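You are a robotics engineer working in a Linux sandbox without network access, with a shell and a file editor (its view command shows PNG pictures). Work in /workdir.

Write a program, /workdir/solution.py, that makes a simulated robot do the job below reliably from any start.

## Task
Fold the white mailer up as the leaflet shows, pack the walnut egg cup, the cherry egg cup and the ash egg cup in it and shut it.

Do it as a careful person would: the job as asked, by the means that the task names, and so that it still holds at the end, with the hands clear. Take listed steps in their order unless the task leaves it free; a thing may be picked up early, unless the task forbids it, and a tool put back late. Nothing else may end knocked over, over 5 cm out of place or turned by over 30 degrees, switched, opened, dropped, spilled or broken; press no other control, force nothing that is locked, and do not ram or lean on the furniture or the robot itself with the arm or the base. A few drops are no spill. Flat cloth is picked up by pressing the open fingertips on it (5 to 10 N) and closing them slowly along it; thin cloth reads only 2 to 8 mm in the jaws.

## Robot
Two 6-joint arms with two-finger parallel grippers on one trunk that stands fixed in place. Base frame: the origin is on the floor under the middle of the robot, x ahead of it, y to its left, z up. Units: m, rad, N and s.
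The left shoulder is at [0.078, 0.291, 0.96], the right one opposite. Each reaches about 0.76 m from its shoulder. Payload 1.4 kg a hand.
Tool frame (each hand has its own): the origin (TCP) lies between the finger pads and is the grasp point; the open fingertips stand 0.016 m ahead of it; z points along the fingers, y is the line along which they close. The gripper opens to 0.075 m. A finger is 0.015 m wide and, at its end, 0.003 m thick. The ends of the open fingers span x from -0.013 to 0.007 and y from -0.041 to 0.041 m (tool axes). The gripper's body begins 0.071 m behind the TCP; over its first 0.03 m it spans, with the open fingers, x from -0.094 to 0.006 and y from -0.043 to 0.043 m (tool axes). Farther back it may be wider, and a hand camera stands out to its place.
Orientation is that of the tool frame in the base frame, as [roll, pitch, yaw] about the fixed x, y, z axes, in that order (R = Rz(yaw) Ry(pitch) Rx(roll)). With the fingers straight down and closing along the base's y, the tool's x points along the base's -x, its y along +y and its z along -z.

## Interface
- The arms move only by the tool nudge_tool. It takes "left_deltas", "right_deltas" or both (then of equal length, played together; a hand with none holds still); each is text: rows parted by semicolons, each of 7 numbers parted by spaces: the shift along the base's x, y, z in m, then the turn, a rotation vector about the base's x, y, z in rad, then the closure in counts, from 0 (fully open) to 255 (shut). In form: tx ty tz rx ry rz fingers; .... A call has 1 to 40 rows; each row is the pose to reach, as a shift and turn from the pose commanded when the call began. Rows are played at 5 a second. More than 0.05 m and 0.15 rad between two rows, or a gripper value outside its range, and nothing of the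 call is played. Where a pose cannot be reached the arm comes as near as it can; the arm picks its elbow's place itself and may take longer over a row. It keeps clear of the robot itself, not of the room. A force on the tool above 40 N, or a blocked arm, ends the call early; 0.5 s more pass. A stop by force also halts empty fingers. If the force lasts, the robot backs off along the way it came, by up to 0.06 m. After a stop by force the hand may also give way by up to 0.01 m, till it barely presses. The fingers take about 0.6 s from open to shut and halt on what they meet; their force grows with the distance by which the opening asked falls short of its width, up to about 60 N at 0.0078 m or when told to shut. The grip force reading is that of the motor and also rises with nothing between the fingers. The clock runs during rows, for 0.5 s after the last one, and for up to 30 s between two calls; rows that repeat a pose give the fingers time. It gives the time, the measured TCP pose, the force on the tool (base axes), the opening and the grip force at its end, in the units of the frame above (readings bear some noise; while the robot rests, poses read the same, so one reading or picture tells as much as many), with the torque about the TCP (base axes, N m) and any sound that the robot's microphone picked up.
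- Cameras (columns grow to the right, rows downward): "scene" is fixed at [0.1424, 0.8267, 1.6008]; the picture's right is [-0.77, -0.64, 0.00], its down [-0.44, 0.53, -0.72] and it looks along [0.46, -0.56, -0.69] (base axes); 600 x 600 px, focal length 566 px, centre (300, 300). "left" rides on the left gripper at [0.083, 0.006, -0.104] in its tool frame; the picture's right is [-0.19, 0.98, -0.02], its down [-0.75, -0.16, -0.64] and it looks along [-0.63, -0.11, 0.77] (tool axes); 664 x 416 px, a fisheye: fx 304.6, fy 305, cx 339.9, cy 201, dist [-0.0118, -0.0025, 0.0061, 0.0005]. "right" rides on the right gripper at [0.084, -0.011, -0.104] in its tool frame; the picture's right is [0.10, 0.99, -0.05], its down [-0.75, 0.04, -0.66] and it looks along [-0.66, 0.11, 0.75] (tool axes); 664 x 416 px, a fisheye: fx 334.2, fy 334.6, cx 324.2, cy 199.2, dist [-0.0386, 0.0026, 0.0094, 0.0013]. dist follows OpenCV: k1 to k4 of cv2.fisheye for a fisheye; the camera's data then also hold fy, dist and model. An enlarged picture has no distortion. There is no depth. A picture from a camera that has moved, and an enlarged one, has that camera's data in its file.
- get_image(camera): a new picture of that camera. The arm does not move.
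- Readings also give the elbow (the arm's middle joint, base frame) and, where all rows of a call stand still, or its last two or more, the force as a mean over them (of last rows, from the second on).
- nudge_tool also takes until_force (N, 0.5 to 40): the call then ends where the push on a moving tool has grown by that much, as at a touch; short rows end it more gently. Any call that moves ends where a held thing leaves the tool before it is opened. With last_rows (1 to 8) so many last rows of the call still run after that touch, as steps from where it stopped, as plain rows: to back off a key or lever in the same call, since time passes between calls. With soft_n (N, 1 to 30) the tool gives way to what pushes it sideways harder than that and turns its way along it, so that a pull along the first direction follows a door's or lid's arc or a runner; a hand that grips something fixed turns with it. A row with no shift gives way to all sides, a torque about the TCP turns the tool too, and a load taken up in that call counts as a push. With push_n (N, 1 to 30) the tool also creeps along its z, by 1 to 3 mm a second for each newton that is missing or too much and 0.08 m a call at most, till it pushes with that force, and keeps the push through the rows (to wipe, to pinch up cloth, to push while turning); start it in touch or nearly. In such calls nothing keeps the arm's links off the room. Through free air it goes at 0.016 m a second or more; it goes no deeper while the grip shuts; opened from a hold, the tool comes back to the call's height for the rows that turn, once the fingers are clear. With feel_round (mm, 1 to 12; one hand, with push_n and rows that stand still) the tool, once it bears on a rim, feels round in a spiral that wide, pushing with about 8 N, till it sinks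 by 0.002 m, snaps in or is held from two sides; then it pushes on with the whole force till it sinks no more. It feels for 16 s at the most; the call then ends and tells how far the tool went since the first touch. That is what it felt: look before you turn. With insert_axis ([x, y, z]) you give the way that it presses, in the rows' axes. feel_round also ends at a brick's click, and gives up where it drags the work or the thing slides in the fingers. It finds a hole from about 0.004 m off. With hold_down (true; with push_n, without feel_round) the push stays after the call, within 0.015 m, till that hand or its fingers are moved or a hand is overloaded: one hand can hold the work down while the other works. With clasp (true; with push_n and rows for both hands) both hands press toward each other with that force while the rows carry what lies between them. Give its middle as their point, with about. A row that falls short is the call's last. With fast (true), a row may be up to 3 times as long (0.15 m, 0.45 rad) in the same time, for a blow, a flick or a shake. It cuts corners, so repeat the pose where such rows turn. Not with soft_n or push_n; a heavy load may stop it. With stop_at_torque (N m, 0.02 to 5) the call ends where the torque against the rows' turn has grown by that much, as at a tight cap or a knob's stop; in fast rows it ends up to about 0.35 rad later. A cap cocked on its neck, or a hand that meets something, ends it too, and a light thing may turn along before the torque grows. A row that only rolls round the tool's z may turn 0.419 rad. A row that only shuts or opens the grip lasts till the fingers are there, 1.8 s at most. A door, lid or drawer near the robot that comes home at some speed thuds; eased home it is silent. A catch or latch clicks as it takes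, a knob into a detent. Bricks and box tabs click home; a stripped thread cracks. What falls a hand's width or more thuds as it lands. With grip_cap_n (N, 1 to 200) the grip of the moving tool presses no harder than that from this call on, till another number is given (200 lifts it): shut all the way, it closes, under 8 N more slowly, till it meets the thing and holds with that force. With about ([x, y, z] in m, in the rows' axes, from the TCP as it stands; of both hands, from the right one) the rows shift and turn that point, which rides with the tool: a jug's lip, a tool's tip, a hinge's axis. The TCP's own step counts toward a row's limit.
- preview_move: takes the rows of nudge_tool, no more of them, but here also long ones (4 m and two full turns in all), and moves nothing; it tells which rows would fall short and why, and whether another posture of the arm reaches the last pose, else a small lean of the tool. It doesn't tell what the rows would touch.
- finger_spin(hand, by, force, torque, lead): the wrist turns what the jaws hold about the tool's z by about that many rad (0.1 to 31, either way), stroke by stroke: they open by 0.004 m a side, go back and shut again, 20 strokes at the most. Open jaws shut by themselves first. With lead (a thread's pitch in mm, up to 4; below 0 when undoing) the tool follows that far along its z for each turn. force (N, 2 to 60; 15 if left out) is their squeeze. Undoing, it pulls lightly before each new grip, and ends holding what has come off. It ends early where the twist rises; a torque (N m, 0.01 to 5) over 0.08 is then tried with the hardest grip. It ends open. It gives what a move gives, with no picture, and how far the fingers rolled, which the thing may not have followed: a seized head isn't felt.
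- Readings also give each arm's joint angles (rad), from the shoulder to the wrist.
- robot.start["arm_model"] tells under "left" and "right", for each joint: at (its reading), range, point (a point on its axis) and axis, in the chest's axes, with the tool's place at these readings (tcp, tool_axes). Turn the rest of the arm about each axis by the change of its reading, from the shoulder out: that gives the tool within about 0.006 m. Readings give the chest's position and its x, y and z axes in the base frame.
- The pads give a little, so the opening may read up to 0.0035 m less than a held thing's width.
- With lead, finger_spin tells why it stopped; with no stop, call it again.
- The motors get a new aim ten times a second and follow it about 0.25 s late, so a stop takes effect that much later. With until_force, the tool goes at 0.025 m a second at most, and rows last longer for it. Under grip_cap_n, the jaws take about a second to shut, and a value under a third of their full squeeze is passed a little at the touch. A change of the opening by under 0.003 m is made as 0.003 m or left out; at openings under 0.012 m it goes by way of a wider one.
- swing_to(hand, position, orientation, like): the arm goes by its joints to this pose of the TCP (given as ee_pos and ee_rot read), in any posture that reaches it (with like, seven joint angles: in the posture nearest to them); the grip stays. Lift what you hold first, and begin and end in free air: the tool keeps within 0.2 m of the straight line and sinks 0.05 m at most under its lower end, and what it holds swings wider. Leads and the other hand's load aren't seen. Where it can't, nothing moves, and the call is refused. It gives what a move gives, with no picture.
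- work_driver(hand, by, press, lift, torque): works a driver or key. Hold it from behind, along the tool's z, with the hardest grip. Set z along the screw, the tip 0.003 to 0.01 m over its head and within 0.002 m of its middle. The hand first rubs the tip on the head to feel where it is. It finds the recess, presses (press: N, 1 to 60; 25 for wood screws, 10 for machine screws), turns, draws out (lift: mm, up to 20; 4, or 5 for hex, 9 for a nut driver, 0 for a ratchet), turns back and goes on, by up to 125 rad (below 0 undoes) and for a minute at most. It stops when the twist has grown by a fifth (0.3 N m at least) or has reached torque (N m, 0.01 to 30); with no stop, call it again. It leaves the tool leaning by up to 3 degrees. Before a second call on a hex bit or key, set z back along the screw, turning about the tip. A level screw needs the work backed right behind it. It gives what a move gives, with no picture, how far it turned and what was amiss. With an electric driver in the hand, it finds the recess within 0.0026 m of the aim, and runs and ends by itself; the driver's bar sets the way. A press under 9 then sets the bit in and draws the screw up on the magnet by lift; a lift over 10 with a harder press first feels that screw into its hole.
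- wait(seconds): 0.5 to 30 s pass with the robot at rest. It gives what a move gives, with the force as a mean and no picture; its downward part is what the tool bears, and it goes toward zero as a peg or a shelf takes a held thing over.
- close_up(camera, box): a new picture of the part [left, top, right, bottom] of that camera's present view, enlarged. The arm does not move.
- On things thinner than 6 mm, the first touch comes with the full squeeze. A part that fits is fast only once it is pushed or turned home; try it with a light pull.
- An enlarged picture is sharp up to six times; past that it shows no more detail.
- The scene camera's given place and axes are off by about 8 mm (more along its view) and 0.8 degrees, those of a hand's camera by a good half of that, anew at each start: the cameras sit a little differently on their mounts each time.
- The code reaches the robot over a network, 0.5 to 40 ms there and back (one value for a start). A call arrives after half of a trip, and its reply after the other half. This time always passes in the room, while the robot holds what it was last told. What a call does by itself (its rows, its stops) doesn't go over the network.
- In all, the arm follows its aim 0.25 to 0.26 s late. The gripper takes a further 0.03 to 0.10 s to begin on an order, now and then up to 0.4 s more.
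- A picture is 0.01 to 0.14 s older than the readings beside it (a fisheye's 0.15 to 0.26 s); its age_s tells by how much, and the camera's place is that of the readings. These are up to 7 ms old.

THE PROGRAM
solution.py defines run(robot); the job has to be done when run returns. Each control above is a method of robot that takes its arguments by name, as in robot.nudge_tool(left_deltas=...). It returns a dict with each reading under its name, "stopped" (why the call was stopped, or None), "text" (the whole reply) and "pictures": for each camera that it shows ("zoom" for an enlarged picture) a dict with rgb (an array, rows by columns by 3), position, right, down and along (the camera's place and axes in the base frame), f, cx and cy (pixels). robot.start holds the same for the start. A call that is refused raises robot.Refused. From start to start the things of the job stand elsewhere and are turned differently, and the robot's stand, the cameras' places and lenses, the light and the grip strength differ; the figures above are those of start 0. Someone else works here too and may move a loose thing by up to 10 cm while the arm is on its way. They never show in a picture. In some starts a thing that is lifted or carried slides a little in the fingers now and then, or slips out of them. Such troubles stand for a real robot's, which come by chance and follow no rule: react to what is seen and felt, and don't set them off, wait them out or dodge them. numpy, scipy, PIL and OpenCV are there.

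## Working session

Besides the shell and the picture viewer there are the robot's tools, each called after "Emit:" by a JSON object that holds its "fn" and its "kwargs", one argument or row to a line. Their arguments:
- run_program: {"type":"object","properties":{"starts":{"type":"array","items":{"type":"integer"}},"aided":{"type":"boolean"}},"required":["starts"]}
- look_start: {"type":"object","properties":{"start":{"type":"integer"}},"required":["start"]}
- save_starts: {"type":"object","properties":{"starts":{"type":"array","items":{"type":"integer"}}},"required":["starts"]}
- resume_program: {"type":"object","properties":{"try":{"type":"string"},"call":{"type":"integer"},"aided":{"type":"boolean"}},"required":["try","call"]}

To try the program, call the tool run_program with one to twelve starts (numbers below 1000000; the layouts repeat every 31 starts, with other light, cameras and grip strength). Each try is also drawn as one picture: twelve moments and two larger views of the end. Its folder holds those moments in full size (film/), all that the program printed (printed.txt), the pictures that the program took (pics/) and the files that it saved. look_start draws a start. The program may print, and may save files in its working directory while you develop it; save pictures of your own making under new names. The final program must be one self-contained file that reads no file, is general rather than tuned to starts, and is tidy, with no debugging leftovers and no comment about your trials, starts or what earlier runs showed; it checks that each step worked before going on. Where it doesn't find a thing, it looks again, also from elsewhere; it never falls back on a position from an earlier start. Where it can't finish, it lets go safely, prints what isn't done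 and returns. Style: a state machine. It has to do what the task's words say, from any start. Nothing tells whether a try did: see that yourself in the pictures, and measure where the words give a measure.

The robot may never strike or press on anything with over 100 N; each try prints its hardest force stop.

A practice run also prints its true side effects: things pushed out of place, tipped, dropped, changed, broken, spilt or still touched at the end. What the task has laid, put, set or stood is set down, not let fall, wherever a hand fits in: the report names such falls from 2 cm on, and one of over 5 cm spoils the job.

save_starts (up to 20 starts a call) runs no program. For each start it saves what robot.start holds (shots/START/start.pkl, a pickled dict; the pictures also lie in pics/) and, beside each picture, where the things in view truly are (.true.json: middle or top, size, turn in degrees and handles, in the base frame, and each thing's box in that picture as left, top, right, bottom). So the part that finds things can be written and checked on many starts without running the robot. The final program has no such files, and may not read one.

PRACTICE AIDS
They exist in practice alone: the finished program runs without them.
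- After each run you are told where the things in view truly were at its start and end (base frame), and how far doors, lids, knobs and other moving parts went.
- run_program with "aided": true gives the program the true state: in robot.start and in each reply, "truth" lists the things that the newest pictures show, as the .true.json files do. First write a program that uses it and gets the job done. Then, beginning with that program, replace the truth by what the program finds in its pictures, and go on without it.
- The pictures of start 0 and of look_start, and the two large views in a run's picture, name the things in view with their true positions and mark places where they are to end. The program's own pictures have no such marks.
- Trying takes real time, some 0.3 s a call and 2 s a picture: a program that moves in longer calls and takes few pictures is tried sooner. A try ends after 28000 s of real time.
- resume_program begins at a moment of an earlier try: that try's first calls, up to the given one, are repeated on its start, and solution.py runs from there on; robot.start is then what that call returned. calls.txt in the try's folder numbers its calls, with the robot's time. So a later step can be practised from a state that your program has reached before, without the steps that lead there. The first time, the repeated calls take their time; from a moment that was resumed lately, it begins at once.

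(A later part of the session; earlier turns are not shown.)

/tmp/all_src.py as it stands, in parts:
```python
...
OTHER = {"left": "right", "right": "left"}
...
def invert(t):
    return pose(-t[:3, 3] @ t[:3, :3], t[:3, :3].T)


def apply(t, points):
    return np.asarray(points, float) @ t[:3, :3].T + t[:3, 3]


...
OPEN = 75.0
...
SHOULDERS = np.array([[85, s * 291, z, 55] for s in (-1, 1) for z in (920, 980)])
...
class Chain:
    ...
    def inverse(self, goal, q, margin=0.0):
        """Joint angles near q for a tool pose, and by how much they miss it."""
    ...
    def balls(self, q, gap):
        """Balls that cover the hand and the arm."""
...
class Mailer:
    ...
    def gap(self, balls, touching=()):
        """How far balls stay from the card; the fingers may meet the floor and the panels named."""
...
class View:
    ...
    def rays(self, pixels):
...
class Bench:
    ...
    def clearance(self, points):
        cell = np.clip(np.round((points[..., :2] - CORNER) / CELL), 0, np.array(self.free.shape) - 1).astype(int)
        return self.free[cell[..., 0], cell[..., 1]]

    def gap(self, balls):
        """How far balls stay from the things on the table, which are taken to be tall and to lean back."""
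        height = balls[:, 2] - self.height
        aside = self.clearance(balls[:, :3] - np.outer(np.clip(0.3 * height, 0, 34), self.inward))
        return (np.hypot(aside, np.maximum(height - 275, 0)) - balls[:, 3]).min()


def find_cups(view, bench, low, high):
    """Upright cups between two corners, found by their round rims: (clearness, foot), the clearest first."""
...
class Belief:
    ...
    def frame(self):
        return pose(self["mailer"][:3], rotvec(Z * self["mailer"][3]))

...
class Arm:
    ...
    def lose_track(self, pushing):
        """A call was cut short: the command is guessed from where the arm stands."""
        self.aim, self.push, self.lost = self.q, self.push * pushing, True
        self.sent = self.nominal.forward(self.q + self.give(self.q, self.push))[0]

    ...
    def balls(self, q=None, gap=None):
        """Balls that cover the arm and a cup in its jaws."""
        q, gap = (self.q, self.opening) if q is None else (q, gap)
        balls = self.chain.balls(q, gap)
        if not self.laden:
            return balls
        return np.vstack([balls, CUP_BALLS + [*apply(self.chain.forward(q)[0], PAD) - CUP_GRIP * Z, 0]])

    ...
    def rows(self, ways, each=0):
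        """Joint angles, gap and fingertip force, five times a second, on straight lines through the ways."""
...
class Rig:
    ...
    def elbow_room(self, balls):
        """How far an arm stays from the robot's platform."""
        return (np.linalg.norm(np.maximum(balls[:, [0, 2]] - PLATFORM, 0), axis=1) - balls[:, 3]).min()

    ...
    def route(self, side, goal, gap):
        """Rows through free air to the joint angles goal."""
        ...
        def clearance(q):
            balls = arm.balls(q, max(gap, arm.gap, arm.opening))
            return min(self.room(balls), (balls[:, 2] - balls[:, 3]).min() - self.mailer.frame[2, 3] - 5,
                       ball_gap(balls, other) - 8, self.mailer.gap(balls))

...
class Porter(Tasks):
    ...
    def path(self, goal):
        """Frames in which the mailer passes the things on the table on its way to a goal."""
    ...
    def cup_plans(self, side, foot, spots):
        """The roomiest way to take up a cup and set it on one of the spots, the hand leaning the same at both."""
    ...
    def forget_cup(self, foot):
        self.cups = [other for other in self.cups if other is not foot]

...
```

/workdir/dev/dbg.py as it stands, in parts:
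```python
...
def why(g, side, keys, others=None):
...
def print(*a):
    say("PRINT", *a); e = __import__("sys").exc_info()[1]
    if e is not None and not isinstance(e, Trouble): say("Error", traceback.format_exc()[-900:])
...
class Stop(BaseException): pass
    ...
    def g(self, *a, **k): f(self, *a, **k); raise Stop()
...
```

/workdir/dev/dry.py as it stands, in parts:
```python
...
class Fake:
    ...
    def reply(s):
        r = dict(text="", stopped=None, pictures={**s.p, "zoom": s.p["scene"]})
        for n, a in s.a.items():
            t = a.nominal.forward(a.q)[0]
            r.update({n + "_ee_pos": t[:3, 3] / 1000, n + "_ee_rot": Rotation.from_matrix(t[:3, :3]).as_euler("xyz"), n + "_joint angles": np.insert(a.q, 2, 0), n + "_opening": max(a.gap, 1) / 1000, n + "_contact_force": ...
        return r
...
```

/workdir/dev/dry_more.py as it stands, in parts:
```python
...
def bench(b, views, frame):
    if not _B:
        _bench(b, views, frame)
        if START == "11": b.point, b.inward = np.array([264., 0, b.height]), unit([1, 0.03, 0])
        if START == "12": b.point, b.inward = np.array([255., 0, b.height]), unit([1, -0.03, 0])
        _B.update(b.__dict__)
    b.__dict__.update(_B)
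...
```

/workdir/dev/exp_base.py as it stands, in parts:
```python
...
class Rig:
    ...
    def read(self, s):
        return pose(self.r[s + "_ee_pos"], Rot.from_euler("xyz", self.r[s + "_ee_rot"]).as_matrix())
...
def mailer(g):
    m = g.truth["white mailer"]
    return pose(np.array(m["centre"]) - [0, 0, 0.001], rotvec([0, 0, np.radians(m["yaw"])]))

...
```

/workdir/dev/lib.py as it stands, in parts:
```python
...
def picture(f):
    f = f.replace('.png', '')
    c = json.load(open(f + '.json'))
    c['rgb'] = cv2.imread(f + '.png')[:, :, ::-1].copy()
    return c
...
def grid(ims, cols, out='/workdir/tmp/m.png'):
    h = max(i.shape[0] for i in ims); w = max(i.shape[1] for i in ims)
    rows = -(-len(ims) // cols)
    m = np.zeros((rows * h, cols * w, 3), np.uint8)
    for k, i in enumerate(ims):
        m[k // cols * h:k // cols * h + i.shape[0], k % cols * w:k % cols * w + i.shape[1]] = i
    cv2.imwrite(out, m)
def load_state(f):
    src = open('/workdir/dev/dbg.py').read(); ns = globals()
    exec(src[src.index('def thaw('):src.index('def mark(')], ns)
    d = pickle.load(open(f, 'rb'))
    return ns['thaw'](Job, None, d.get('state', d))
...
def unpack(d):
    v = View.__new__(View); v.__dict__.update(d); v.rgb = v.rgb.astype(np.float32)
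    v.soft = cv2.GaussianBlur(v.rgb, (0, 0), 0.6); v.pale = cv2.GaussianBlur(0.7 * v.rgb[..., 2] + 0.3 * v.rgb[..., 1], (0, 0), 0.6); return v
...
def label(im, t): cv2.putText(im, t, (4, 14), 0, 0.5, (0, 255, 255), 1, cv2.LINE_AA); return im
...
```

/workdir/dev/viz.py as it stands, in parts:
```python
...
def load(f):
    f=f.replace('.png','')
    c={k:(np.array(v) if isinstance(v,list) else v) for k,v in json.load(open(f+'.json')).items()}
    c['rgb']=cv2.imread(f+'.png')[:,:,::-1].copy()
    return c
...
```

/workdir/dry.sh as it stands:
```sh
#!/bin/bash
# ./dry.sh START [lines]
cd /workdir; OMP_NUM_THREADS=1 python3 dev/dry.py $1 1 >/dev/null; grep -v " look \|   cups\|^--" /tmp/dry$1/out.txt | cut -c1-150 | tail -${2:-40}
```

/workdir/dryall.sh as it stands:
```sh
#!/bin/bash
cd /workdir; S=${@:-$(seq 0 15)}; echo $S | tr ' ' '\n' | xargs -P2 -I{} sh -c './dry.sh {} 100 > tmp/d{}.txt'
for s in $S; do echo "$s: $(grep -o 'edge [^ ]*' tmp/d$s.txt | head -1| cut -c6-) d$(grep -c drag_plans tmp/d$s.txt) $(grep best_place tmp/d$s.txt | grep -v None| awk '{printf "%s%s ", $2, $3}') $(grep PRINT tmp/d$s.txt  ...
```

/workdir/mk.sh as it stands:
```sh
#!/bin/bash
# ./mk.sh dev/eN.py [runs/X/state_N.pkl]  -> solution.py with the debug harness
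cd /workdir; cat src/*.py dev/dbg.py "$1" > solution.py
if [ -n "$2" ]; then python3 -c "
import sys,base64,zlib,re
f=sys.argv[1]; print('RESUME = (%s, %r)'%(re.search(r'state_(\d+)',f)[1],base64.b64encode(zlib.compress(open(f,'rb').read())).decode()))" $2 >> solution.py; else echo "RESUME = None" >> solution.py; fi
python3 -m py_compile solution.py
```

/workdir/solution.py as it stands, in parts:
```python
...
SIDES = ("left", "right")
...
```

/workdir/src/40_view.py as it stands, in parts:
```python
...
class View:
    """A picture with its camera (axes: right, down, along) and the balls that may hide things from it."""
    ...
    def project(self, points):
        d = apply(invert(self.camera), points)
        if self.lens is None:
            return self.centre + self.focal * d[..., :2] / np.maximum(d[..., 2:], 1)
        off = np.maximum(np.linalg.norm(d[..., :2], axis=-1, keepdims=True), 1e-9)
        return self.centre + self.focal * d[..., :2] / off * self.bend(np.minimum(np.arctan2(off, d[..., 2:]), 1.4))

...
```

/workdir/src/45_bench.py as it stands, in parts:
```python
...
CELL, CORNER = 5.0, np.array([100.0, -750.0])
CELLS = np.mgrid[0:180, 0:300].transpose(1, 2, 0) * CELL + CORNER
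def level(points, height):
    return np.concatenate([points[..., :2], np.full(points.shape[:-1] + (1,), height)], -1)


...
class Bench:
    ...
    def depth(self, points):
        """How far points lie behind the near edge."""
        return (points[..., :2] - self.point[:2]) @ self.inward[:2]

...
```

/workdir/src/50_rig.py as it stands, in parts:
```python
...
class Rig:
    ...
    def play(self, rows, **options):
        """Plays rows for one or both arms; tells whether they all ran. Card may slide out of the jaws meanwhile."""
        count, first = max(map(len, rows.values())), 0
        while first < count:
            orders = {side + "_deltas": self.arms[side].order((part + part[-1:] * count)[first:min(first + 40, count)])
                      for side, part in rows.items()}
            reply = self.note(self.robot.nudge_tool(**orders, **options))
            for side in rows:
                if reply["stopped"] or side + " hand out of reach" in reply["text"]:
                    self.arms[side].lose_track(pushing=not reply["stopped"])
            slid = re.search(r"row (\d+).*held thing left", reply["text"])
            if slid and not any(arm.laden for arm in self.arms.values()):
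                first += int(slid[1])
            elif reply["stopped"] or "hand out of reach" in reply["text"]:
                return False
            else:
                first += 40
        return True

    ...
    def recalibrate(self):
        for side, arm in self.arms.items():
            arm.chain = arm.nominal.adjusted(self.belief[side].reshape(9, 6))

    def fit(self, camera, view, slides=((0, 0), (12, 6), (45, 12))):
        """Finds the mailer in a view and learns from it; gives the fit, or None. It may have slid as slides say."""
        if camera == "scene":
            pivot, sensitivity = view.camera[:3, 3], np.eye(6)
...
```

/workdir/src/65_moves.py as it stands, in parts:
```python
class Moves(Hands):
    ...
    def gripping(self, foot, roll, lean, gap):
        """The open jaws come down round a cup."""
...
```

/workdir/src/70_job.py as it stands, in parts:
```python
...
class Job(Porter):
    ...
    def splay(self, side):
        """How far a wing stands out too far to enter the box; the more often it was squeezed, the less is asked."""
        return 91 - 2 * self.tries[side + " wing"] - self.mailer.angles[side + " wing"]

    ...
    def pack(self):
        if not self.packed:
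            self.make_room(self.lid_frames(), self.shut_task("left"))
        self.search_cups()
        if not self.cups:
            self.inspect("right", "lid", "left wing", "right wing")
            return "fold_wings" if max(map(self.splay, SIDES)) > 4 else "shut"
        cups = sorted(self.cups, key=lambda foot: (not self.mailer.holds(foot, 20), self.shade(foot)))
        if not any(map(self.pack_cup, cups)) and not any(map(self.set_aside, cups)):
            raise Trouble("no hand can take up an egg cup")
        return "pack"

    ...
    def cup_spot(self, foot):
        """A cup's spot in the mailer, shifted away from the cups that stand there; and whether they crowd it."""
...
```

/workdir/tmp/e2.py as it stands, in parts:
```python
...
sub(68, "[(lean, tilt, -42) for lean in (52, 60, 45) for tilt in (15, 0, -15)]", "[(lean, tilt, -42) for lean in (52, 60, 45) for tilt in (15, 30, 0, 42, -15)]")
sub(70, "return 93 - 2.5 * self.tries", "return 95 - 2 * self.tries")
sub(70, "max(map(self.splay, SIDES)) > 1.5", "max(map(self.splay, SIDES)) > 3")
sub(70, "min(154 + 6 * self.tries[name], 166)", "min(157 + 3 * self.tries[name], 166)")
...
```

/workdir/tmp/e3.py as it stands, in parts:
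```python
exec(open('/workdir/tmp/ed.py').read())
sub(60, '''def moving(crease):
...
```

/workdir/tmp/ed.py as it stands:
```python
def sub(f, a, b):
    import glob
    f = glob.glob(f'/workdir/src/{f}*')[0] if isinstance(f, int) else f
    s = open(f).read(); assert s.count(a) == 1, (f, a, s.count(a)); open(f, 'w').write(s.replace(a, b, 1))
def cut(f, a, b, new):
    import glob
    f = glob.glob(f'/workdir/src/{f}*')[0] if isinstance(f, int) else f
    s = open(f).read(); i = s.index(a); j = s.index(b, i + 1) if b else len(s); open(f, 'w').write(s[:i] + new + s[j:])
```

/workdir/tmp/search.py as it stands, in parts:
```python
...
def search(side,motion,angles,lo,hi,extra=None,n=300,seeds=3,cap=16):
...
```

```bash
cd /workdir && python3 - <<'EOF'
exec(open('/workdir/tmp/ed.py').read())
sub(70, "return 95 - 2 * self.tries", "return 91 - 2 * self.tries")
sub(70, "max(map(self.splay, SIDES)) > 3", "max(map(self.splay, SIDES)) > 4")
EOF
cp tmp/final_v1.py solution.py
show() { echo "##### $1 $2"; grep -a -B$3 -A$4 "$2" runs/103_start$1/out.txt | sed 's/est=\[[^]]*\],[-0-9.]* //' | cut -c1-210 | head -$5; }
show 27 "no free way" 5 6 24; show 27 "mailer has moved" 4 2 10; show 81 "mailer has moved" 4 2 10;  show 59 "was stopped" 5 2 10; show 31415 "can't reach" 4 3 10; show 60 "no hand can hold" 5 3 12
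```

```text
##### 27 no free way
   cups 483 [0.84, 0.22]
  move_cup -> [[555, -486], [-47, -10], [1, 25]] true [370  45 762] [421  21 762] [ 562 -477  760] 30s
-- pack 483
  search_cups [[555, -486]] true [370  45 762] [421  21 762] [ 562 -477  760] edge 278,4.2 0s
   cups 486 [0.77, 0.25]
PRINT pack: no free way for the right arm
[488] look s 0.88x796 0.1s box=[402  10 740],-61,0  lw=?/92
[490] look r 0.79x645 1.3s box=[402  10 740],-61,0  tuck=58/58
[492] look r 0.82x502 0.3s box=[402  10 740],-61,0  tuck=58/56 rw=94/93
   cups 494 [0.79, 0.24, 0.24, 0.23]
  search_cups [[551, -488]] true [370  45 762] [421  21 762] [ 562 -477  760] edge 278,4.2 4s
-- pack 494
  search_cups [[551, -488]] true [370  45 762] [421  21 762] [ 562 -477  760] edge 278,4.2 0s
   cups 496 [0.79, 0.22]
PRINT pack: no free way for the right arm
[498] look s 0.89x759 0.1s box=[402  10 740],-61,0  rw=94/95
[500] look r 0.84x365 0.1s box=[402  10 740],-61,0  lid=-29/-31
   cups 502 [0.77, 0.3, 0.28, 0.25]
  search_cups [[552, -485]] true [370  45 762] [421  21 762] [ 562 -477  760] edge 278,4.2 4s
-- pack 502
  search_cups [[552, -485]] true [370  45 762] [421  21 762] [ 562 -477  760] edge 278,4.2 0s
##### 27 mailer has moved
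[346] look l 0.79x656 1.1s box=[367  83 741],-84,1  back=91/90 lid=-1/1 lw=63/63
[348] look l 0.80x596 0.5s box=[367  83 741],-84,1  lid=-1/-1 tuck=?/-2
-- fold_wings 348
[354] look r 0.72x374 1.1s box=[378 101 740],-82,0 
PRINT fold_wings: the mailer has moved
[355] look s 0.84x331 0.1s box=[378 101 740],-82,0 
[361] look r 0.76x472 1.3s box=[378 101 740],-82,0 
##### 81 mailer has moved
   !! 298 stopped in row 8 (left hand): the held thing left the tool; the commanded pose is now the measured one
[306] look l 0.85x659 0.3s box=[399  49 741],-86,1  lid=-1/0 lw=62/62
-- fold_wings 306
[312] look r 0.68x358 0.9s box=[414  67 740],-84,0 
PRINT fold_wings: the mailer has moved
[313] look s 0.87x488 0.1s box=[414  67 740],-84,0 
[318] look r 0.86x646 0.1s box=[414  67 740],-84,0 
##### 59 was stopped
[97] look l 0.98x414 0.1s box=[513 173 749],-93,0 
[101] look r 0.91x280 0.1s box=[513 173 749],-93,0 
[106] look r 0.82x553 2.9s box=[513 173 749],-93,0  front=44/48
   !! 107 right hand out of reach, approached as far as the arm can: row 4 (row 4: the arm would meet the other arm; short by 0.003 m and 0.017 rad)
   !! 108 right hand out of reach, approached as far as the arm can: row 1 (row 1: the arm would meet the other arm; short by 0.011 m and 0.052 rad)
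PRINT fold_front: the right arm was stopped on its way
[110] look s 0.94x447 0.6s box=[513 173 749],-93,0  front=44/44
[117] look r 0.91x428 0.5s box=[513 173 749],-93,0 
##### 31415 can't reach
[351] look l 0.82x613 0.4s box=[476  45 731],-88,0  rw=?/3
-- fold_wings 351
[356] look r 0.73x364 1.3s box=[477  47 731],-88,0 
[362] look l 0.81x244 0.4s box=[478  47 731],-88,0 
PRINT fold_wings: the left arm can't reach
[365] look s 0.77x422 2.7s box=[479  47 731],-88,0 
[370] look r 0.77x510 1.8s box=[479  47 731],-88,0 
[372] look r 0.73x679 2.0s box=[479  47 731],-88,0  rw=0/1
##### 60 no hand can hold
[124] look r 0.93x281 0.1s box=[461 222 740],-90,0 
  carry right (441,170,-110) 19s
[129] look r 0.98x356 0.1s box=[433 176 740],-109,0 
[131] look l 0.94x205 0.1s box=[433 176 740],-109,0 
[137] look r 0.98x167 0.1s box=[432 176 740],-110,0 
PRINT fold_back: no hand can hold the mailer
[140] look s 0.96x491 0.1s box=[432 176 740],-110,0 
[144] look r 0.94x444 0.1s box=[432 176 740],-110,0 
  search_cups [[556, -401], [468, -399], [558, -486]] true [ 552 -479  760] [ 463 -393  760] [ 553 -394  760] edge 390,1.3 0s
```

```bash
cd /workdir && cat > tmp/r5.py <<'EOF'
exec(open('/workdir/dev/lib.py').read())
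n = 0
for d in sorted(glob.glob('runs/103_*') + glob.glob('runs/099_*')):
    t = open(d + '/out.txt', errors='ignore').read()
    vs = sorted(glob.glob(d + '/v*.pkl')); num = [int(re.search(r'v(\d+)', os.path.basename(v))[1]) for v in vs]
    for m in re.finditer(r'!! (\d+) stopped in row \d+ \((\w+) hand\): the held', t):
        k = int(m[1]); o = OTHER[m[2]]; i = np.searchsorted(num, k)
        a, b = (pickle.load(open(vs[j], 'rb'))['state'] for j in (i - 1, i))
        A, B = a['arms'][o], b['arms'][o]
        if np.abs(B['push']).sum() > 0 and np.allclose(A['aim'], B['aim']):
            print(d[5:], k, b['rest']['state'], o, 'push', A['push'][2], 'F', A['force'], '->', B['force'])
EOF
python3 tmp/r5.py | head -30; grep -a '!!' runs/103_start27/out.txt | cut -c1-100
```

```text
103_start27 338 fold_wings right push -7.0 F [-2.9 -1.3  6. ] -> [ 0.1 -0.1  1.2]
103_start81 298 fold_wings right push -7.0 F [-2.1 -1.   7.1] -> [-1.3  0.7  0.2]
   !! 276 stopped in row 3 (right hand): the held thing left the tool; the commanded pose is now the
   !! 278 stopped in row 2 (right hand): the held thing left the tool; the commanded pose is now the
   !! 279 stopped in row 2 (right hand): the held thing left the tool; the commanded pose is now the
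   !! 287 heard: click, click
   !! 312 stopped in row 5 (left hand): the held thing left the tool; the commanded pose is now the 
   !! 313 stopped in row 2 (left hand): the held thing left the tool; the commanded pose is now the 
   !! 316 heard: click, click
   !! 338 stopped in row 8 (left hand): the held thing left the tool; the commanded pose is now the 
```

```bash
cd /workdir && cat > tmp/r6.py <<'EOF'
exec(open('/workdir/dev/lib.py').read())
g0 = load_state('runs/103_start27/state_483.pkl'); foot = g0.cups[0]; spot = apply(g0.mailer.frame, g0.cup_spot(foot)[0]); g0.forget_cup(foot)
m, take, put = g0.cup_plans("right", foot, [spot]); print(m, take.option, take.margin, take.q, 'clear', g0.bench.clearance(foot))
d = pickle.load(open('runs/103_start27/c486.pkl', 'rb')); g = load_state('runs/103_start27/c486.pkl'); arm = g.arms["right"]
seen = find_cups(unpack(d['view']), g.bench, *d['box'])[0][1]; print(seen)
keys = g.gripping(seen, *take.option[1:]); goal = arm.chain.inverse(keys[0].way.pose, take.q)[0]
def parts(q):
    b = arm.balls(q, OPEN); return f"plat {g.elbow_room(b):.0f} things {g.bench.gap(b):.0f} low {(b[:,2]-b[:,3]).min()-g.mailer.frame[2,3]:.0f}"
print(arm.aim, goal)
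for s in np.linspace(0, 1, 7): print(parts(arm.aim + s * (goal - arm.aim)))
print(why(g, "right", keys))
try: print(len(g.route("right", goal, OPEN)))
except Trouble as e: print(e)
EOF
python3 tmp/r6.py
```

```text
-2.857864376269049 (array([ 554.67, -486.25,  738.81]), 120, 36, 54) -2.857864376269049 [-0.27  0.79  1.36  0.46  1.96  0.67] clear 84.85281374238569
[ 550.92 -488.75  740.42]
[-0.05  0.58  1.82  0.34  1.96 -1.99] [-0.28  0.78  1.38  0.45  1.96  0.67]
plat 63 things 22 low 93
plat 63 things -20 low 85
plat 62 things -20 low 77
plat 60 things -20 low 70
plat 59 things -20 low 67
plat 58 things -6 low 72
plat 57 things -13 low 84
things -2, things -2, things -2
41
```

```bash
cd /workdir && cat > tmp/r7.py <<'EOF'
exec(open('/workdir/dev/lib.py').read())
g = load_state('runs/103_start27/state_483.pkl'); foot = g.cups[0]; g.forget_cup(foot)
for lean in (12, 36):
    for roll in (120, 150, 180, 210): print(lean, roll, why(g, "right", g.gripping(foot, roll, lean, OPEN)))
im = cv2.cvtColor((255 * ~g.bench.taken).astype(np.uint8), cv2.COLOR_GRAY2BGR); print(CELLS[0,0], CELLS[-1,-1], CELL, im.shape)
near = np.linalg.norm(CELLS[..., :2] - foot[:2], axis=-1) < 20; im[near] = (0, 0, 255)
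im[np.abs(g.bench.depth(CELLS if CELLS.shape[-1] == 3 else level(CELLS, 0))) < CELL / 2] = (255, 0, 0)
im = cv2.resize(im[::-1, ::-1], None, fx=3, fy=3, interpolation=0)
grid([im, cv2.imread('runs/103_start27/c486.jpg')], 2)
EOF
python3 tmp/r7.py; sed -n '/^class Bench/,/^def find_cups/p' src/45_bench.py; grep -a "move_cup" runs/103_start27/out.txt | head -4 | cut -c1-140
```

```text
12 120 j2:-11!, things -13, things -13
12 150 j2:-6!, things -6, things -6
12 180 j2:-7!, things -20, things -20
12 210 j2:-20!, j2:-0!, things -20
36 120 things -8, things -8, things -8
36 150 things -13, things -25, things -26
36 180 things -27, things -40, things -43
36 210 things -32, things -33, things -43
[ 100. -750.] [995. 745.] 5.0 (180, 300, 3)
class Bench:
    """The table top as some views show it round the flat blank: its near edge and what stands on it."""

    def __init__(self, views, frame):
        self.height = frame[2, 3]
        self.point, self.inward = self.find_edge(views, frame)
        points = level(CELLS, self.height)
        away, inside = from_card(frame, points), self.depth(points) > 15
        bare, seen = np.zeros((2, *away.shape))
        for view in views:
            shown = view.shows(points) & (unit(view.camera[:3, 3] - points)[..., 2] > 0.4)
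            rgb = np.log(view.sample(cv2.GaussianBlur(view.rgb, (0, 0), 1), view.project(points)) + 8)
            around, card = shown & inside & (away > 10) & (away < 90), shown & (away == 0)
            if around.sum() > 200 and card.sum() > 100:
                tint = rgb[..., :2] - rgb[..., 2:]
                wood, white = np.median(tint[around], 0), np.median(tint[card], 0)
                bare += shown & ((tint - white) @ (wood - white) > 0.62 * (wood - white) @ (wood - white))
                seen += shown
        taken = ndimage.binary_opening((bare < 0.3 * seen) & inside & (away > 12), iterations=2)
        parts = ndimage.label(taken)[0]
        # Along the edge, shadows and the floor may pass for things.
        weight = np.where(self.depth(points) > 90, 1, 0.25) * (points[..., 0] > frame[0, 3])
        self.taken = (np.bincount(parts.ravel(), weight.ravel()) * CELL ** 2 > 6000)[parts] & taken
        self.free = ndimage.distance_transform_edt(~self.taken) * CELL

    def find_edge(self, views, frame):
        xs, ys = np.arange(150, 600, 1.5), np.arange(-450, 650, 6.0)
        points = level(np.dstack(np.meshgrid(xs, ys, indexing="ij")), self.height)
        steps, off_card = np.zeros(points.shape[:2]), from_card(frame, points) > 12
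        for view in views:
            bright = np.log(view.sample(view.rgb[..., 0], view.project(points)) + 10)
            outer, inner, farther = (np.roll(bright, k, 0) for k in (2, -2, -24))
            step = np.clip(inner - outer, -0.12, 0.12) - np.clip(farther - inner - 0.12, 0, 0.12)
            steps += step * (view.shows(points) & view.shows(points - 36 * X) & off_card & np.roll(off_card, -24, 0))
        best = -np.inf, None, None
        for slope in np.arange(-0.35, 0.35, 0.004):
            rows = np.arange(len(xs) - 30)[:, None] + np.round(slope * ys / 1.5).astype(int)
            along = steps[np.clip(rows, 0, len(xs) - 1), np.arange(len(ys))]
            score = (along * (rows > 2) * (rows < len(xs) - 25)).sum(1)
            score[xs[:-30] + slope * frame[1, 3] > frame[0, 3] - 30] = -np.inf
            if score.max() > best[0]:
                best = score.max(), np.array([xs[score.argmax()], 0, self.height]), unit([1, -slope, 0])
        return best[1:]

    def depth(self, points):
        """How far points lie behind the near edge."""
        return (points[..., :2] - self.point[:2]) @ self.inward[:2]

    def clearance(self, points):
        cell = np.clip(np.round((points[..., :2] - CORNER) / CELL), 0, np.array(self.free.shape) - 1).astype(int)
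        return self.free[cell[..., 0], cell[..., 1]]

    def gap(self, balls):
        """How far balls stay from the things on the table, which are taken to be tall and to lean back."""
        height = balls[:, 2] - self.height
        aside = self.clearance(balls[:, :3] - np.outer(np.clip(0.3 * height, 0, 34), self.inward))
        return (np.hypot(aside, np.maximum(height - 275, 0)) - balls[:, 3]).min()


def find_cups(view, bench, low, high):
  move_cup -> [[547, -404]] true [ 351 -105  760] [ 552 -392  760] [455 -69 760] 20s
  move_cup -> [[464, -398]] true [ 471 -388  760] [ 552 -392  760] [455 -69 760] 30s
  move_cup -> [[555, -486]] true [ 471 -388  760] [ 552 -392  760] [ 562 -477  760] 44s
  move_cup -> [[555, -486], [-47, -10]] true [369  44 762] [ 552 -392  760] [ 562 -477  760] 41s
```

View /workdir/tmp/m.png

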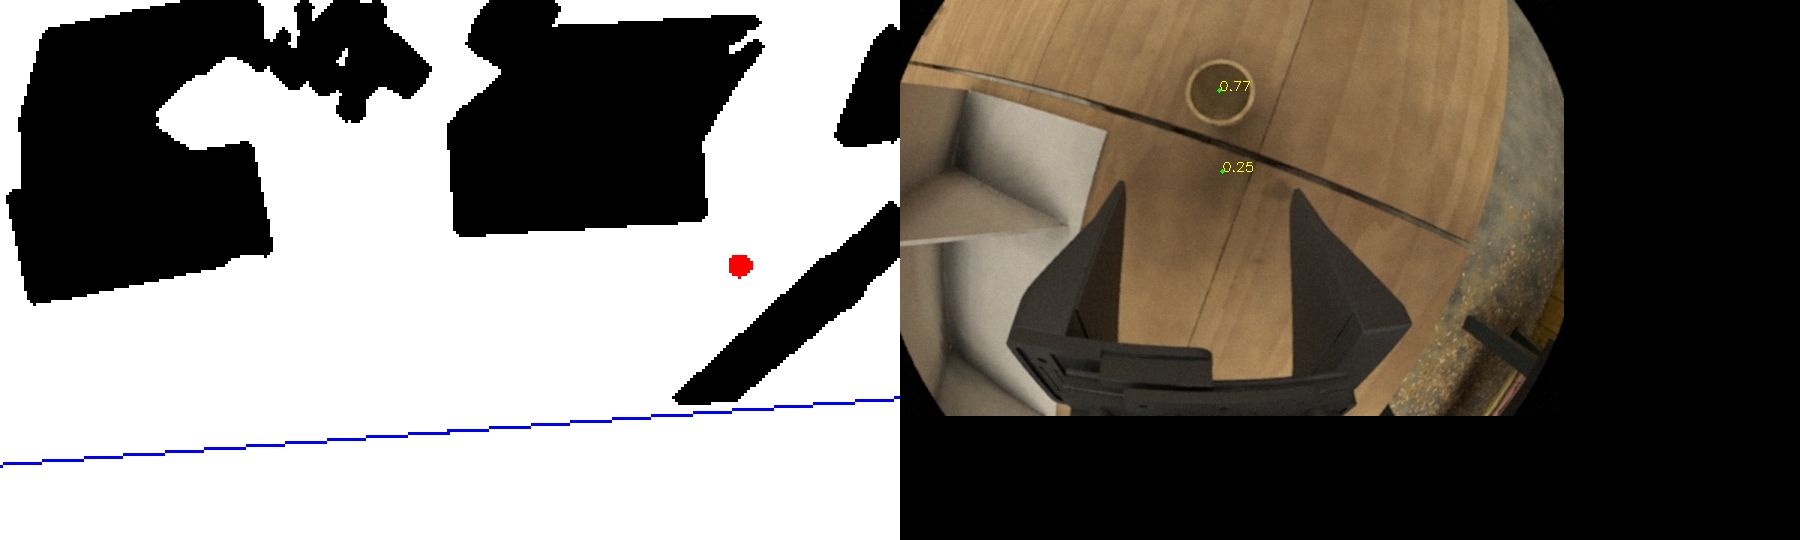

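```bash
cd /workdir && sed -n '/^class View/,/^class Outline/p' src/40_view.py | grep -n -A16 "def put\|def shows" | head -40; grep -n "PLATFORM" src/*.py | head -3; cat > tmp/r8.py <<'EOF'
exec(open('/workdir/dev/lib.py').read())
ims = []
fs = [sorted(glob.glob(d + '/pics/*scene.png'))[0] for d in sorted(glob.glob('runs/103_*') + glob.glob('runs/099_*') + glob.glob('runs/082_*') + glob.glob('runs/100_*') + glob.glob('runs/093_*')) if glob.glob(d + '/pics/*scene.png')]
fs += glob.glob('shots/*/pics/*scene.png')
for f in fs:
    v = View(picture(f)); v.camera = v.given
    pts = np.array([[-100, 0, z] for z in range(900, 1700, 50)], float); px = v.project(pts)
    inside = ((px > 0) & (px < 600)).all(1) & (apply(invert(v.camera), pts)[:, 2] > 0)
    if inside.sum() > 6:
        im = v.rgb[:, :, ::-1].astype(np.uint8).copy()
        for p in px[inside]: cv2.circle(im, tuple(p.astype(int)), 3, (0, 0, 255), -1)
        ims.append((inside.sum(), label(im, f.split('/')[1] + str(v.given[:3, 3].round()))))
print(len(fs), len(ims)); ims.sort(key=lambda e: -e[0])
grid([cv2.resize(i, None, fx=.75, fy=.75) for _, i in ims[:8]], 4)
EOF
python3 tmp/r8.py
```

```text
16:    def put(self, camera, balls):
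17-        self.camera = camera
18-        balls = np.vstack([balls, SHOULDERS])
19-        self.balls = balls[np.linalg.norm(balls[:, :3] - camera[:3, 3], axis=1) > 60] + [0, 0, 0, 5]
20-
21-    def bend(self, angle):
22-        return angle * (1 + sum(k * angle ** (2 * i + 2) for i, k in enumerate(self.lens)))
23-
24-    def project(self, points):
25-        d = apply(invert(self.camera), points)
26-        if self.lens is None:
27-            return self.centre + self.focal * d[..., :2] / np.maximum(d[..., 2:], 1)
28-        off = np.maximum(np.linalg.norm(d[..., :2], axis=-1, keepdims=True), 1e-9)
29-        return self.centre + self.focal * d[..., :2] / off * self.bend(np.minimum(np.arctan2(off, d[..., 2:]), 1.4))
30-
31-    def rays(self, pixels):
32-        d = (np.asarray(pixels, float) - self.centre) / self.focal
--
48:    def shows(self, points):
49-        """Which points lie in the picture and not behind the robot."""
50-        pixels = self.project(points)
51-        inside = ((pixels > 3) & (pixels < np.array(self.rgb.shape[1::-1]) - 4)).all(-1)
52-        if self.lens is not None:
53-            inside &= np.linalg.norm(pixels - self.centre, axis=-1) < 0.47 * self.rgb.shape[1]
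54-        sight, balls = points - self.camera[:3, 3], self.balls[:, :3] - self.camera[:3, 3]
55-        if self.camera[2, 3] > PLATFORM[1]:
56-            share = np.maximum(PLATFORM[1] - points[..., 2], 0) / np.maximum(-sight[..., 2], 1)
57-            crossing = points - share[..., None] * sight
58-            inside &= (crossing[..., 0] > PLATFORM[0]) | (crossing[..., 1] > 550)
59-        along = unit(sight) @ balls.T
60-        hidden = ((balls ** 2).sum(1) - along ** 2 < self.balls[:, 3] ** 2) & (along > 0)
61-        return inside & ~(hidden & (along < np.linalg.norm(sight, axis=-1)[..., None] + 5)).any(-1)
62-
63-
64-def find_fingertip(view, point):
src/20_chain.py:6:PLATFORM = 172, 900
src/40_view.py:60:        if self.camera[2, 3] > PLATFORM[1]:
src/40_view.py:61:            share = np.maximum(PLATFORM[1] - points[..., 2], 0) / np.maximum(-sight[..., 2], 1)
124 10
```

View /workdir/tmp/m.png

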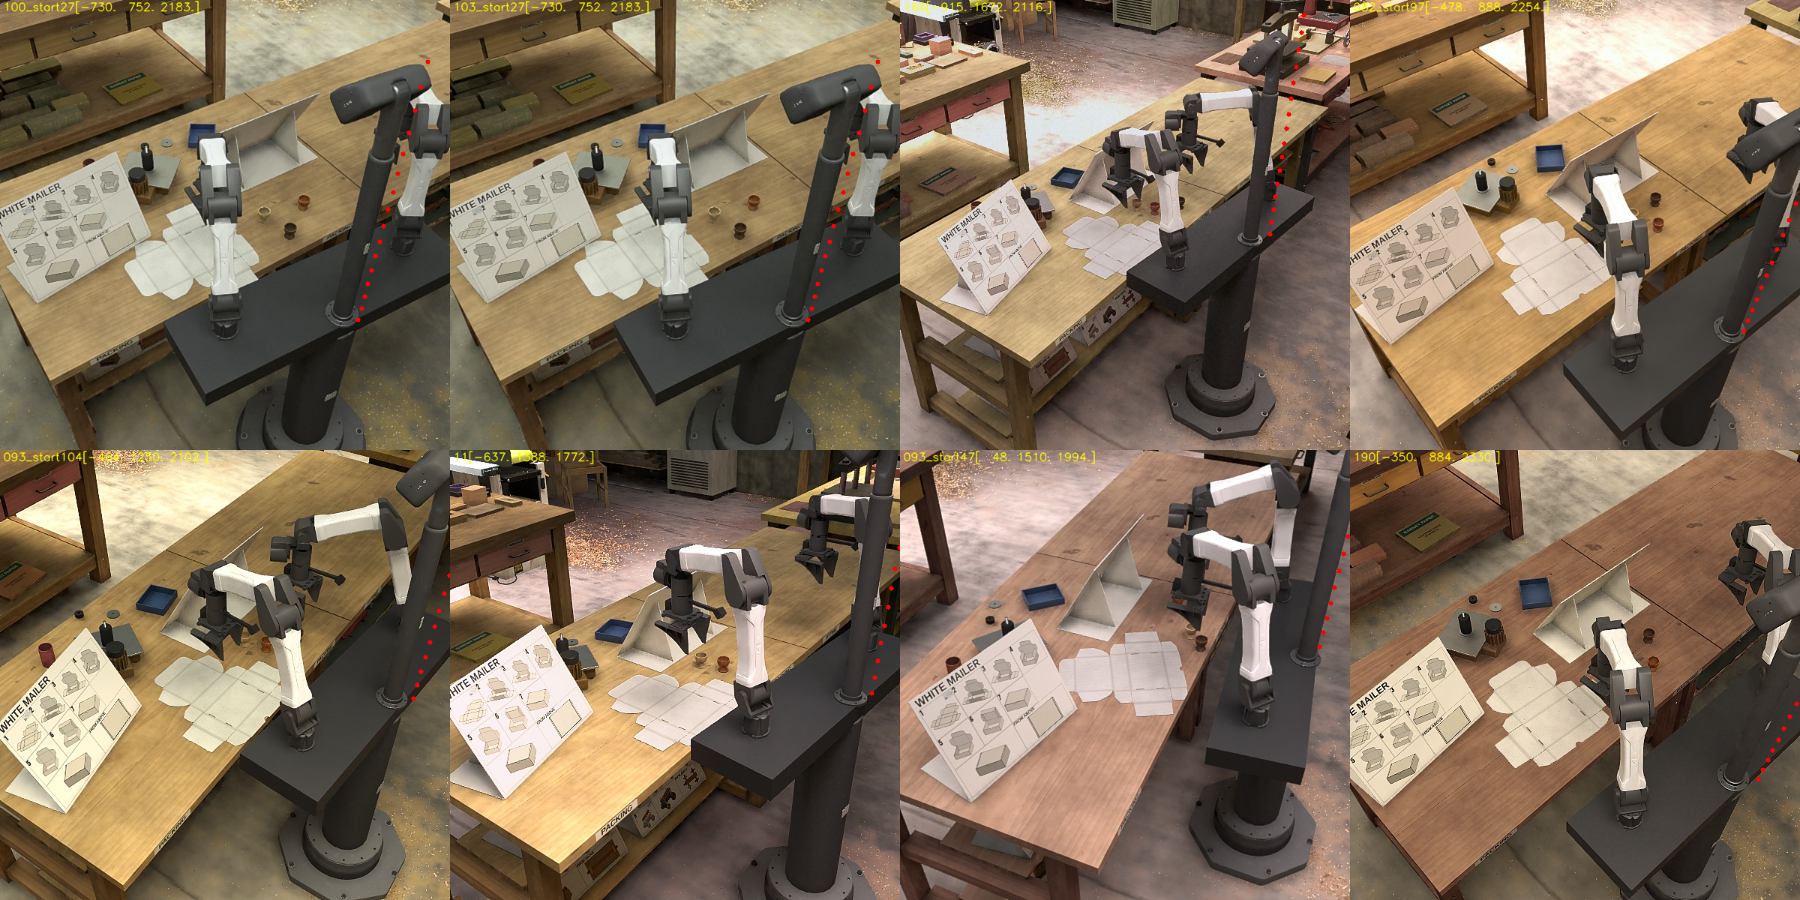

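```bash
cd /workdir && grep -n "SHOULDERS" src/*.py; cat > tmp/r9.py <<'EOF'
exec(open('/workdir/dev/lib.py').read())
def V(f):
    v = View(picture(f)); v.camera = v.given; return v
a = V(sorted(glob.glob('runs/103_start27/pics/*scene.png'))[0]); b = V(glob.glob('shots/166/pics/*scene.png')[0])
for n, p, q in (("foot", (342, 313), (349, 238)), ("collar", (381, 160), (369, 110)), ("top", (401, 92), (376, 55)), ("head", (382, 92), (363, 54)), ("left", (337, 110), (343, 68))):
    print(n, least_squares(lambda x: np.r_[a.project(x) - np.array(p) / .75, b.project(x) - np.array(q) / .75], [0, 0, 1200.]).x)
EOF
python3 tmp/r9.py
```

```text
src/20_chain.py:7:SHOULDERS = np.array([[85, s * 291, z, 55] for s in (-1, 1) for z in (920, 980)])
src/40_view.py:23:        balls = np.vstack([balls, SHOULDERS])
foot [-21.6  -14.09 834.62]
collar [  22.    -82.55 1310.2 ]
top [  23.5   -92.11 1489.69]
head [  43.99  -55.93 1492.38]
left [  52.6    49.14 1475.81]
```

```bash
cd /workdir && cat >> tmp/r9.py <<'EOF'
    for v, px in ((a, p), (b, q)):
        r = v.rays(np.array([px]) / .75)[0]; e = v.camera[:3, 3]; print('    y=0:', e - r * e[1] / r[1])
EOF
python3 tmp/r9.py
```

```text
foot [-21.6  -14.09 834.62]
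    y=0: [-39.34   0.   859.35]
    y=0: [-21.23  -0.   847.04]
collar [  22.    -82.55 1310.2 ]
    y=0: [ -48.05    0.   1397.94]
    y=0: [ -31.07    0.   1343.88]
top [  23.5   -92.11 1489.69]
    y=0: [ -57.02    0.   1566.08]
    y=0: [ -29.32    0.   1520.16]
head [  43.99  -55.93 1492.38]
    y=0: [ -10.41    0.   1539.8 ]
    y=0: [  14.81    0.   1513.7 ]
left [  52.6    49.14 1475.81]
    y=0: [ 108.6     0.   1426.92]
    y=0: [  79.36    0.   1454.85]
```

```bash
cd /workdir && python3 - <<'EOF'
exec(open('/workdir/tmp/ed.py').read())
sub(20, "for z in (920, 980)])\n", "for z in (920, 980)])\nMAST = np.array([[-40, 0, z, 58] for z in range(900, 1500, 50)] + [[0, 0, 1530, 130]])\n")
sub(40, "np.vstack([balls, SHOULDERS])", "np.vstack([balls, SHOULDERS, MAST])")
sub(50, '''            for side in rows:
                if reply["stopped"] or side + " hand out of reach" in reply["text"]:
                    self.arms[side].lose_track(pushing=not reply["stopped"])
''', '''            for side, arm in self.arms.items():
                if arm.push.any() and "is now the measured" in reply["text"]:  # This also ends an idle hand's push.
                    rows.setdefault(side, [(arm.aim, arm.gap, arm.push)])
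                if side in rows and (reply["stopped"] or side + " hand out of reach" in reply["text"]):
                    arm.lose_track(pushing=not reply["stopped"])
''')
EOF
grep -ah '!!' runs/0[6-9]*/out.txt runs/10*/out.txt | sed 's/^ *!! [0-9]* //; s/[0-9.]\+/N/g; s/left\|right/S/g' | sort | uniq -c | sort -rn | cut -c1-220 | head -20; sed -n '/^def find_cups/,$p' src/45_bench.py; grep -n "^CUP" src/*.py
```

```text
    224 stopped in row N (S hand): the held thing S the tool; the commanded pose is now the measured one
    156 heard: click, click
      8 S hand out of reach, approached as far as the arm can: row N (row N: the arm would meet the other arm; short by N m and N rad)
      4 S hand out of reach, approached as far as the arm can: row N (row N: the arm would meet the robot's body; short by N m and N rad)
      2 stopped in row N (S hand): the force on the tool passed its limit at N N (the readings are from after the stop); the commanded pose is now the measured one
      1 heard: thud, thud
      1 S hand out of reach, approached as far as the arm can: row N (row N: the arm can't take that pose from this posture; short by N m and N rad)
def find_cups(view, bench, low, high):
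    """Upright cups between two corners, found by their round rims: (clearness, foot), the clearest first."""
    cell = 1.25
    points = level(np.mgrid[low[0]:high[0]:cell, low[1]:high[1]:cell].transpose(1, 2, 0), bench.height + CUP_HEIGHT)
    coarse = points[::4, ::4]
    shown = view.shows(coarse) & (unit(view.camera[:3, 3] - coarse)[..., 2] > 0.45)
    shown = cv2.resize(shown.astype(np.float32), points.shape[1::-1])
    rgb = np.log(view.sample(view.soft, view.project(points)) + 15)
    dx, dy = (ndimage.gaussian_filter(rgb, (0.8, 0.8, 0), order) for order in ((1, 0, 0), (0, 1, 0)))
    grain = ((dx + 1j * dy) ** 2).sum(2)
    grain *= shown / (abs(grain) + 0.003)
    offset = cell * (np.arange(-19, 20)[:, None] + 1j * np.arange(-19, 20))
    rings = [np.exp(-((abs(offset) - radius) / 2.2) ** 4) for radius in (17, 18.5, 20)]
    radial = np.exp(-2j * np.angle(offset))
    scores = [signal.fftconvolve(grain, ring * radial / ring.sum(), "same").real for ring in rings]
    seen = np.clip(2.5 * cv2.blur(shown, (33, 33)) - 1.25, 0, 1)
    score = cv2.GaussianBlur(seen * np.max(scores, 0), (0, 0), 1)
    score *= (bench.depth(points) > 0) & (bench.clearance(points) > 0)
    peaks = np.argwhere((score == ndimage.maximum_filter(score, 45)) & (score > 0.15))
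    return sorted(((score[i, j], points[i, j] - CUP_HEIGHT * Z) for i, j in peaks), key=lambda cup: -cup[0])


def cup_shade(view, foot):
    """How light a cup's wood is against the table around it: walnut is the darkest, ash the lightest."""
    ring = np.array([turn(Z, angle) @ X for angle in range(0, 360, 15)])
    wood, table = (np.median(view.sample(view.soft, view.project(points)), 0) + 1
                   for points in (foot + CUP_HEIGHT * Z + 14 * ring, foot + 70 * ring))
    return np.prod((wood / table)[:2])


src/45_bench.py:3:CUP_HEIGHT, CUP_GRIP, PAD = 43.0, 33.0, np.array([-6.0, 0, 0])
src/45_bench.py:4:CUP_BALLS = np.array([[0, 0, 16, 19], [0, 0, 36, 23]])
src/45_bench.py:5:CUP_RIM = np.array([[x, y, CUP_HEIGHT] for x in (-20, 20) for y in (-20, 20)])
```

```bash
cd /workdir && grep -al "thud" runs/*/out.txt; grep -al "no egg cup is in" runs/*/out.txt runs/*/printed.txt; grep -al "tilt[0-9]" runs/*/out.txt; grep -a -B3 -A8 "no egg cup is in" runs/103_start28/out.txt | sed 's/est=\[[^]]*\],[-0-9.]* //' | cut -c1-170
```

```text
runs/064_start12/out.txt
runs/070_start13/out.txt
runs/072_start41/out.txt
runs/073_start65/out.txt
runs/082_start101/out.txt
runs/093_start104/out.txt
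runs/099_start37/out.txt
runs/103_start28/out.txt
runs/082_start106/out.txt
runs/084_start106/out.txt
  search_cups [[499, -135], [585, -220], [620, -80]] true [ 594 -220  769] [630 -76 769] [ 505 -132  769] edge 414,-2.2 4s
=== MARK clear_cups t=0 real=88 call 33
   cups 35 [0.79]
PRINT clear_cups: no egg cup is in the jaws
[40] look s 0.98x573 0.1s box=[508 199 749],-96,0 
[43] look r 0.97x404 0.1s box=[508 199 749],-96,0 
   cups 45 [0.82, 0.38, 0.37, 0.33]
  search_cups [[499, -135], [620, -80], [527, -280]] true [ 534 -276  769] [630 -76 769] [ 505 -132  769] edge 414,-2.2 3s
-- clear_cups 45
   cups 47 [0.81]
   cups 56 [0.78, 0.25, 0.15]
  move_cup -> [[553, -400]] true [ 559 -395  769] [630 -76 769] [ 505 -132  769] 16s
```

```bash
cd /workdir && ./mk.sh dev/full.py && ./dryall.sh 4 11 2>&1 | tail -5 | cut -c1-300; awk 'length > 120' src/*.py
```

```text
4: 300,2.2 d1 11(380,200,-88) 13(349,170,-110) 12(399,40,-90) 8(425,0,-62)    432
11: 264,1.7 d0 13(319,10,-110) 12(363,40,-90)    416
```

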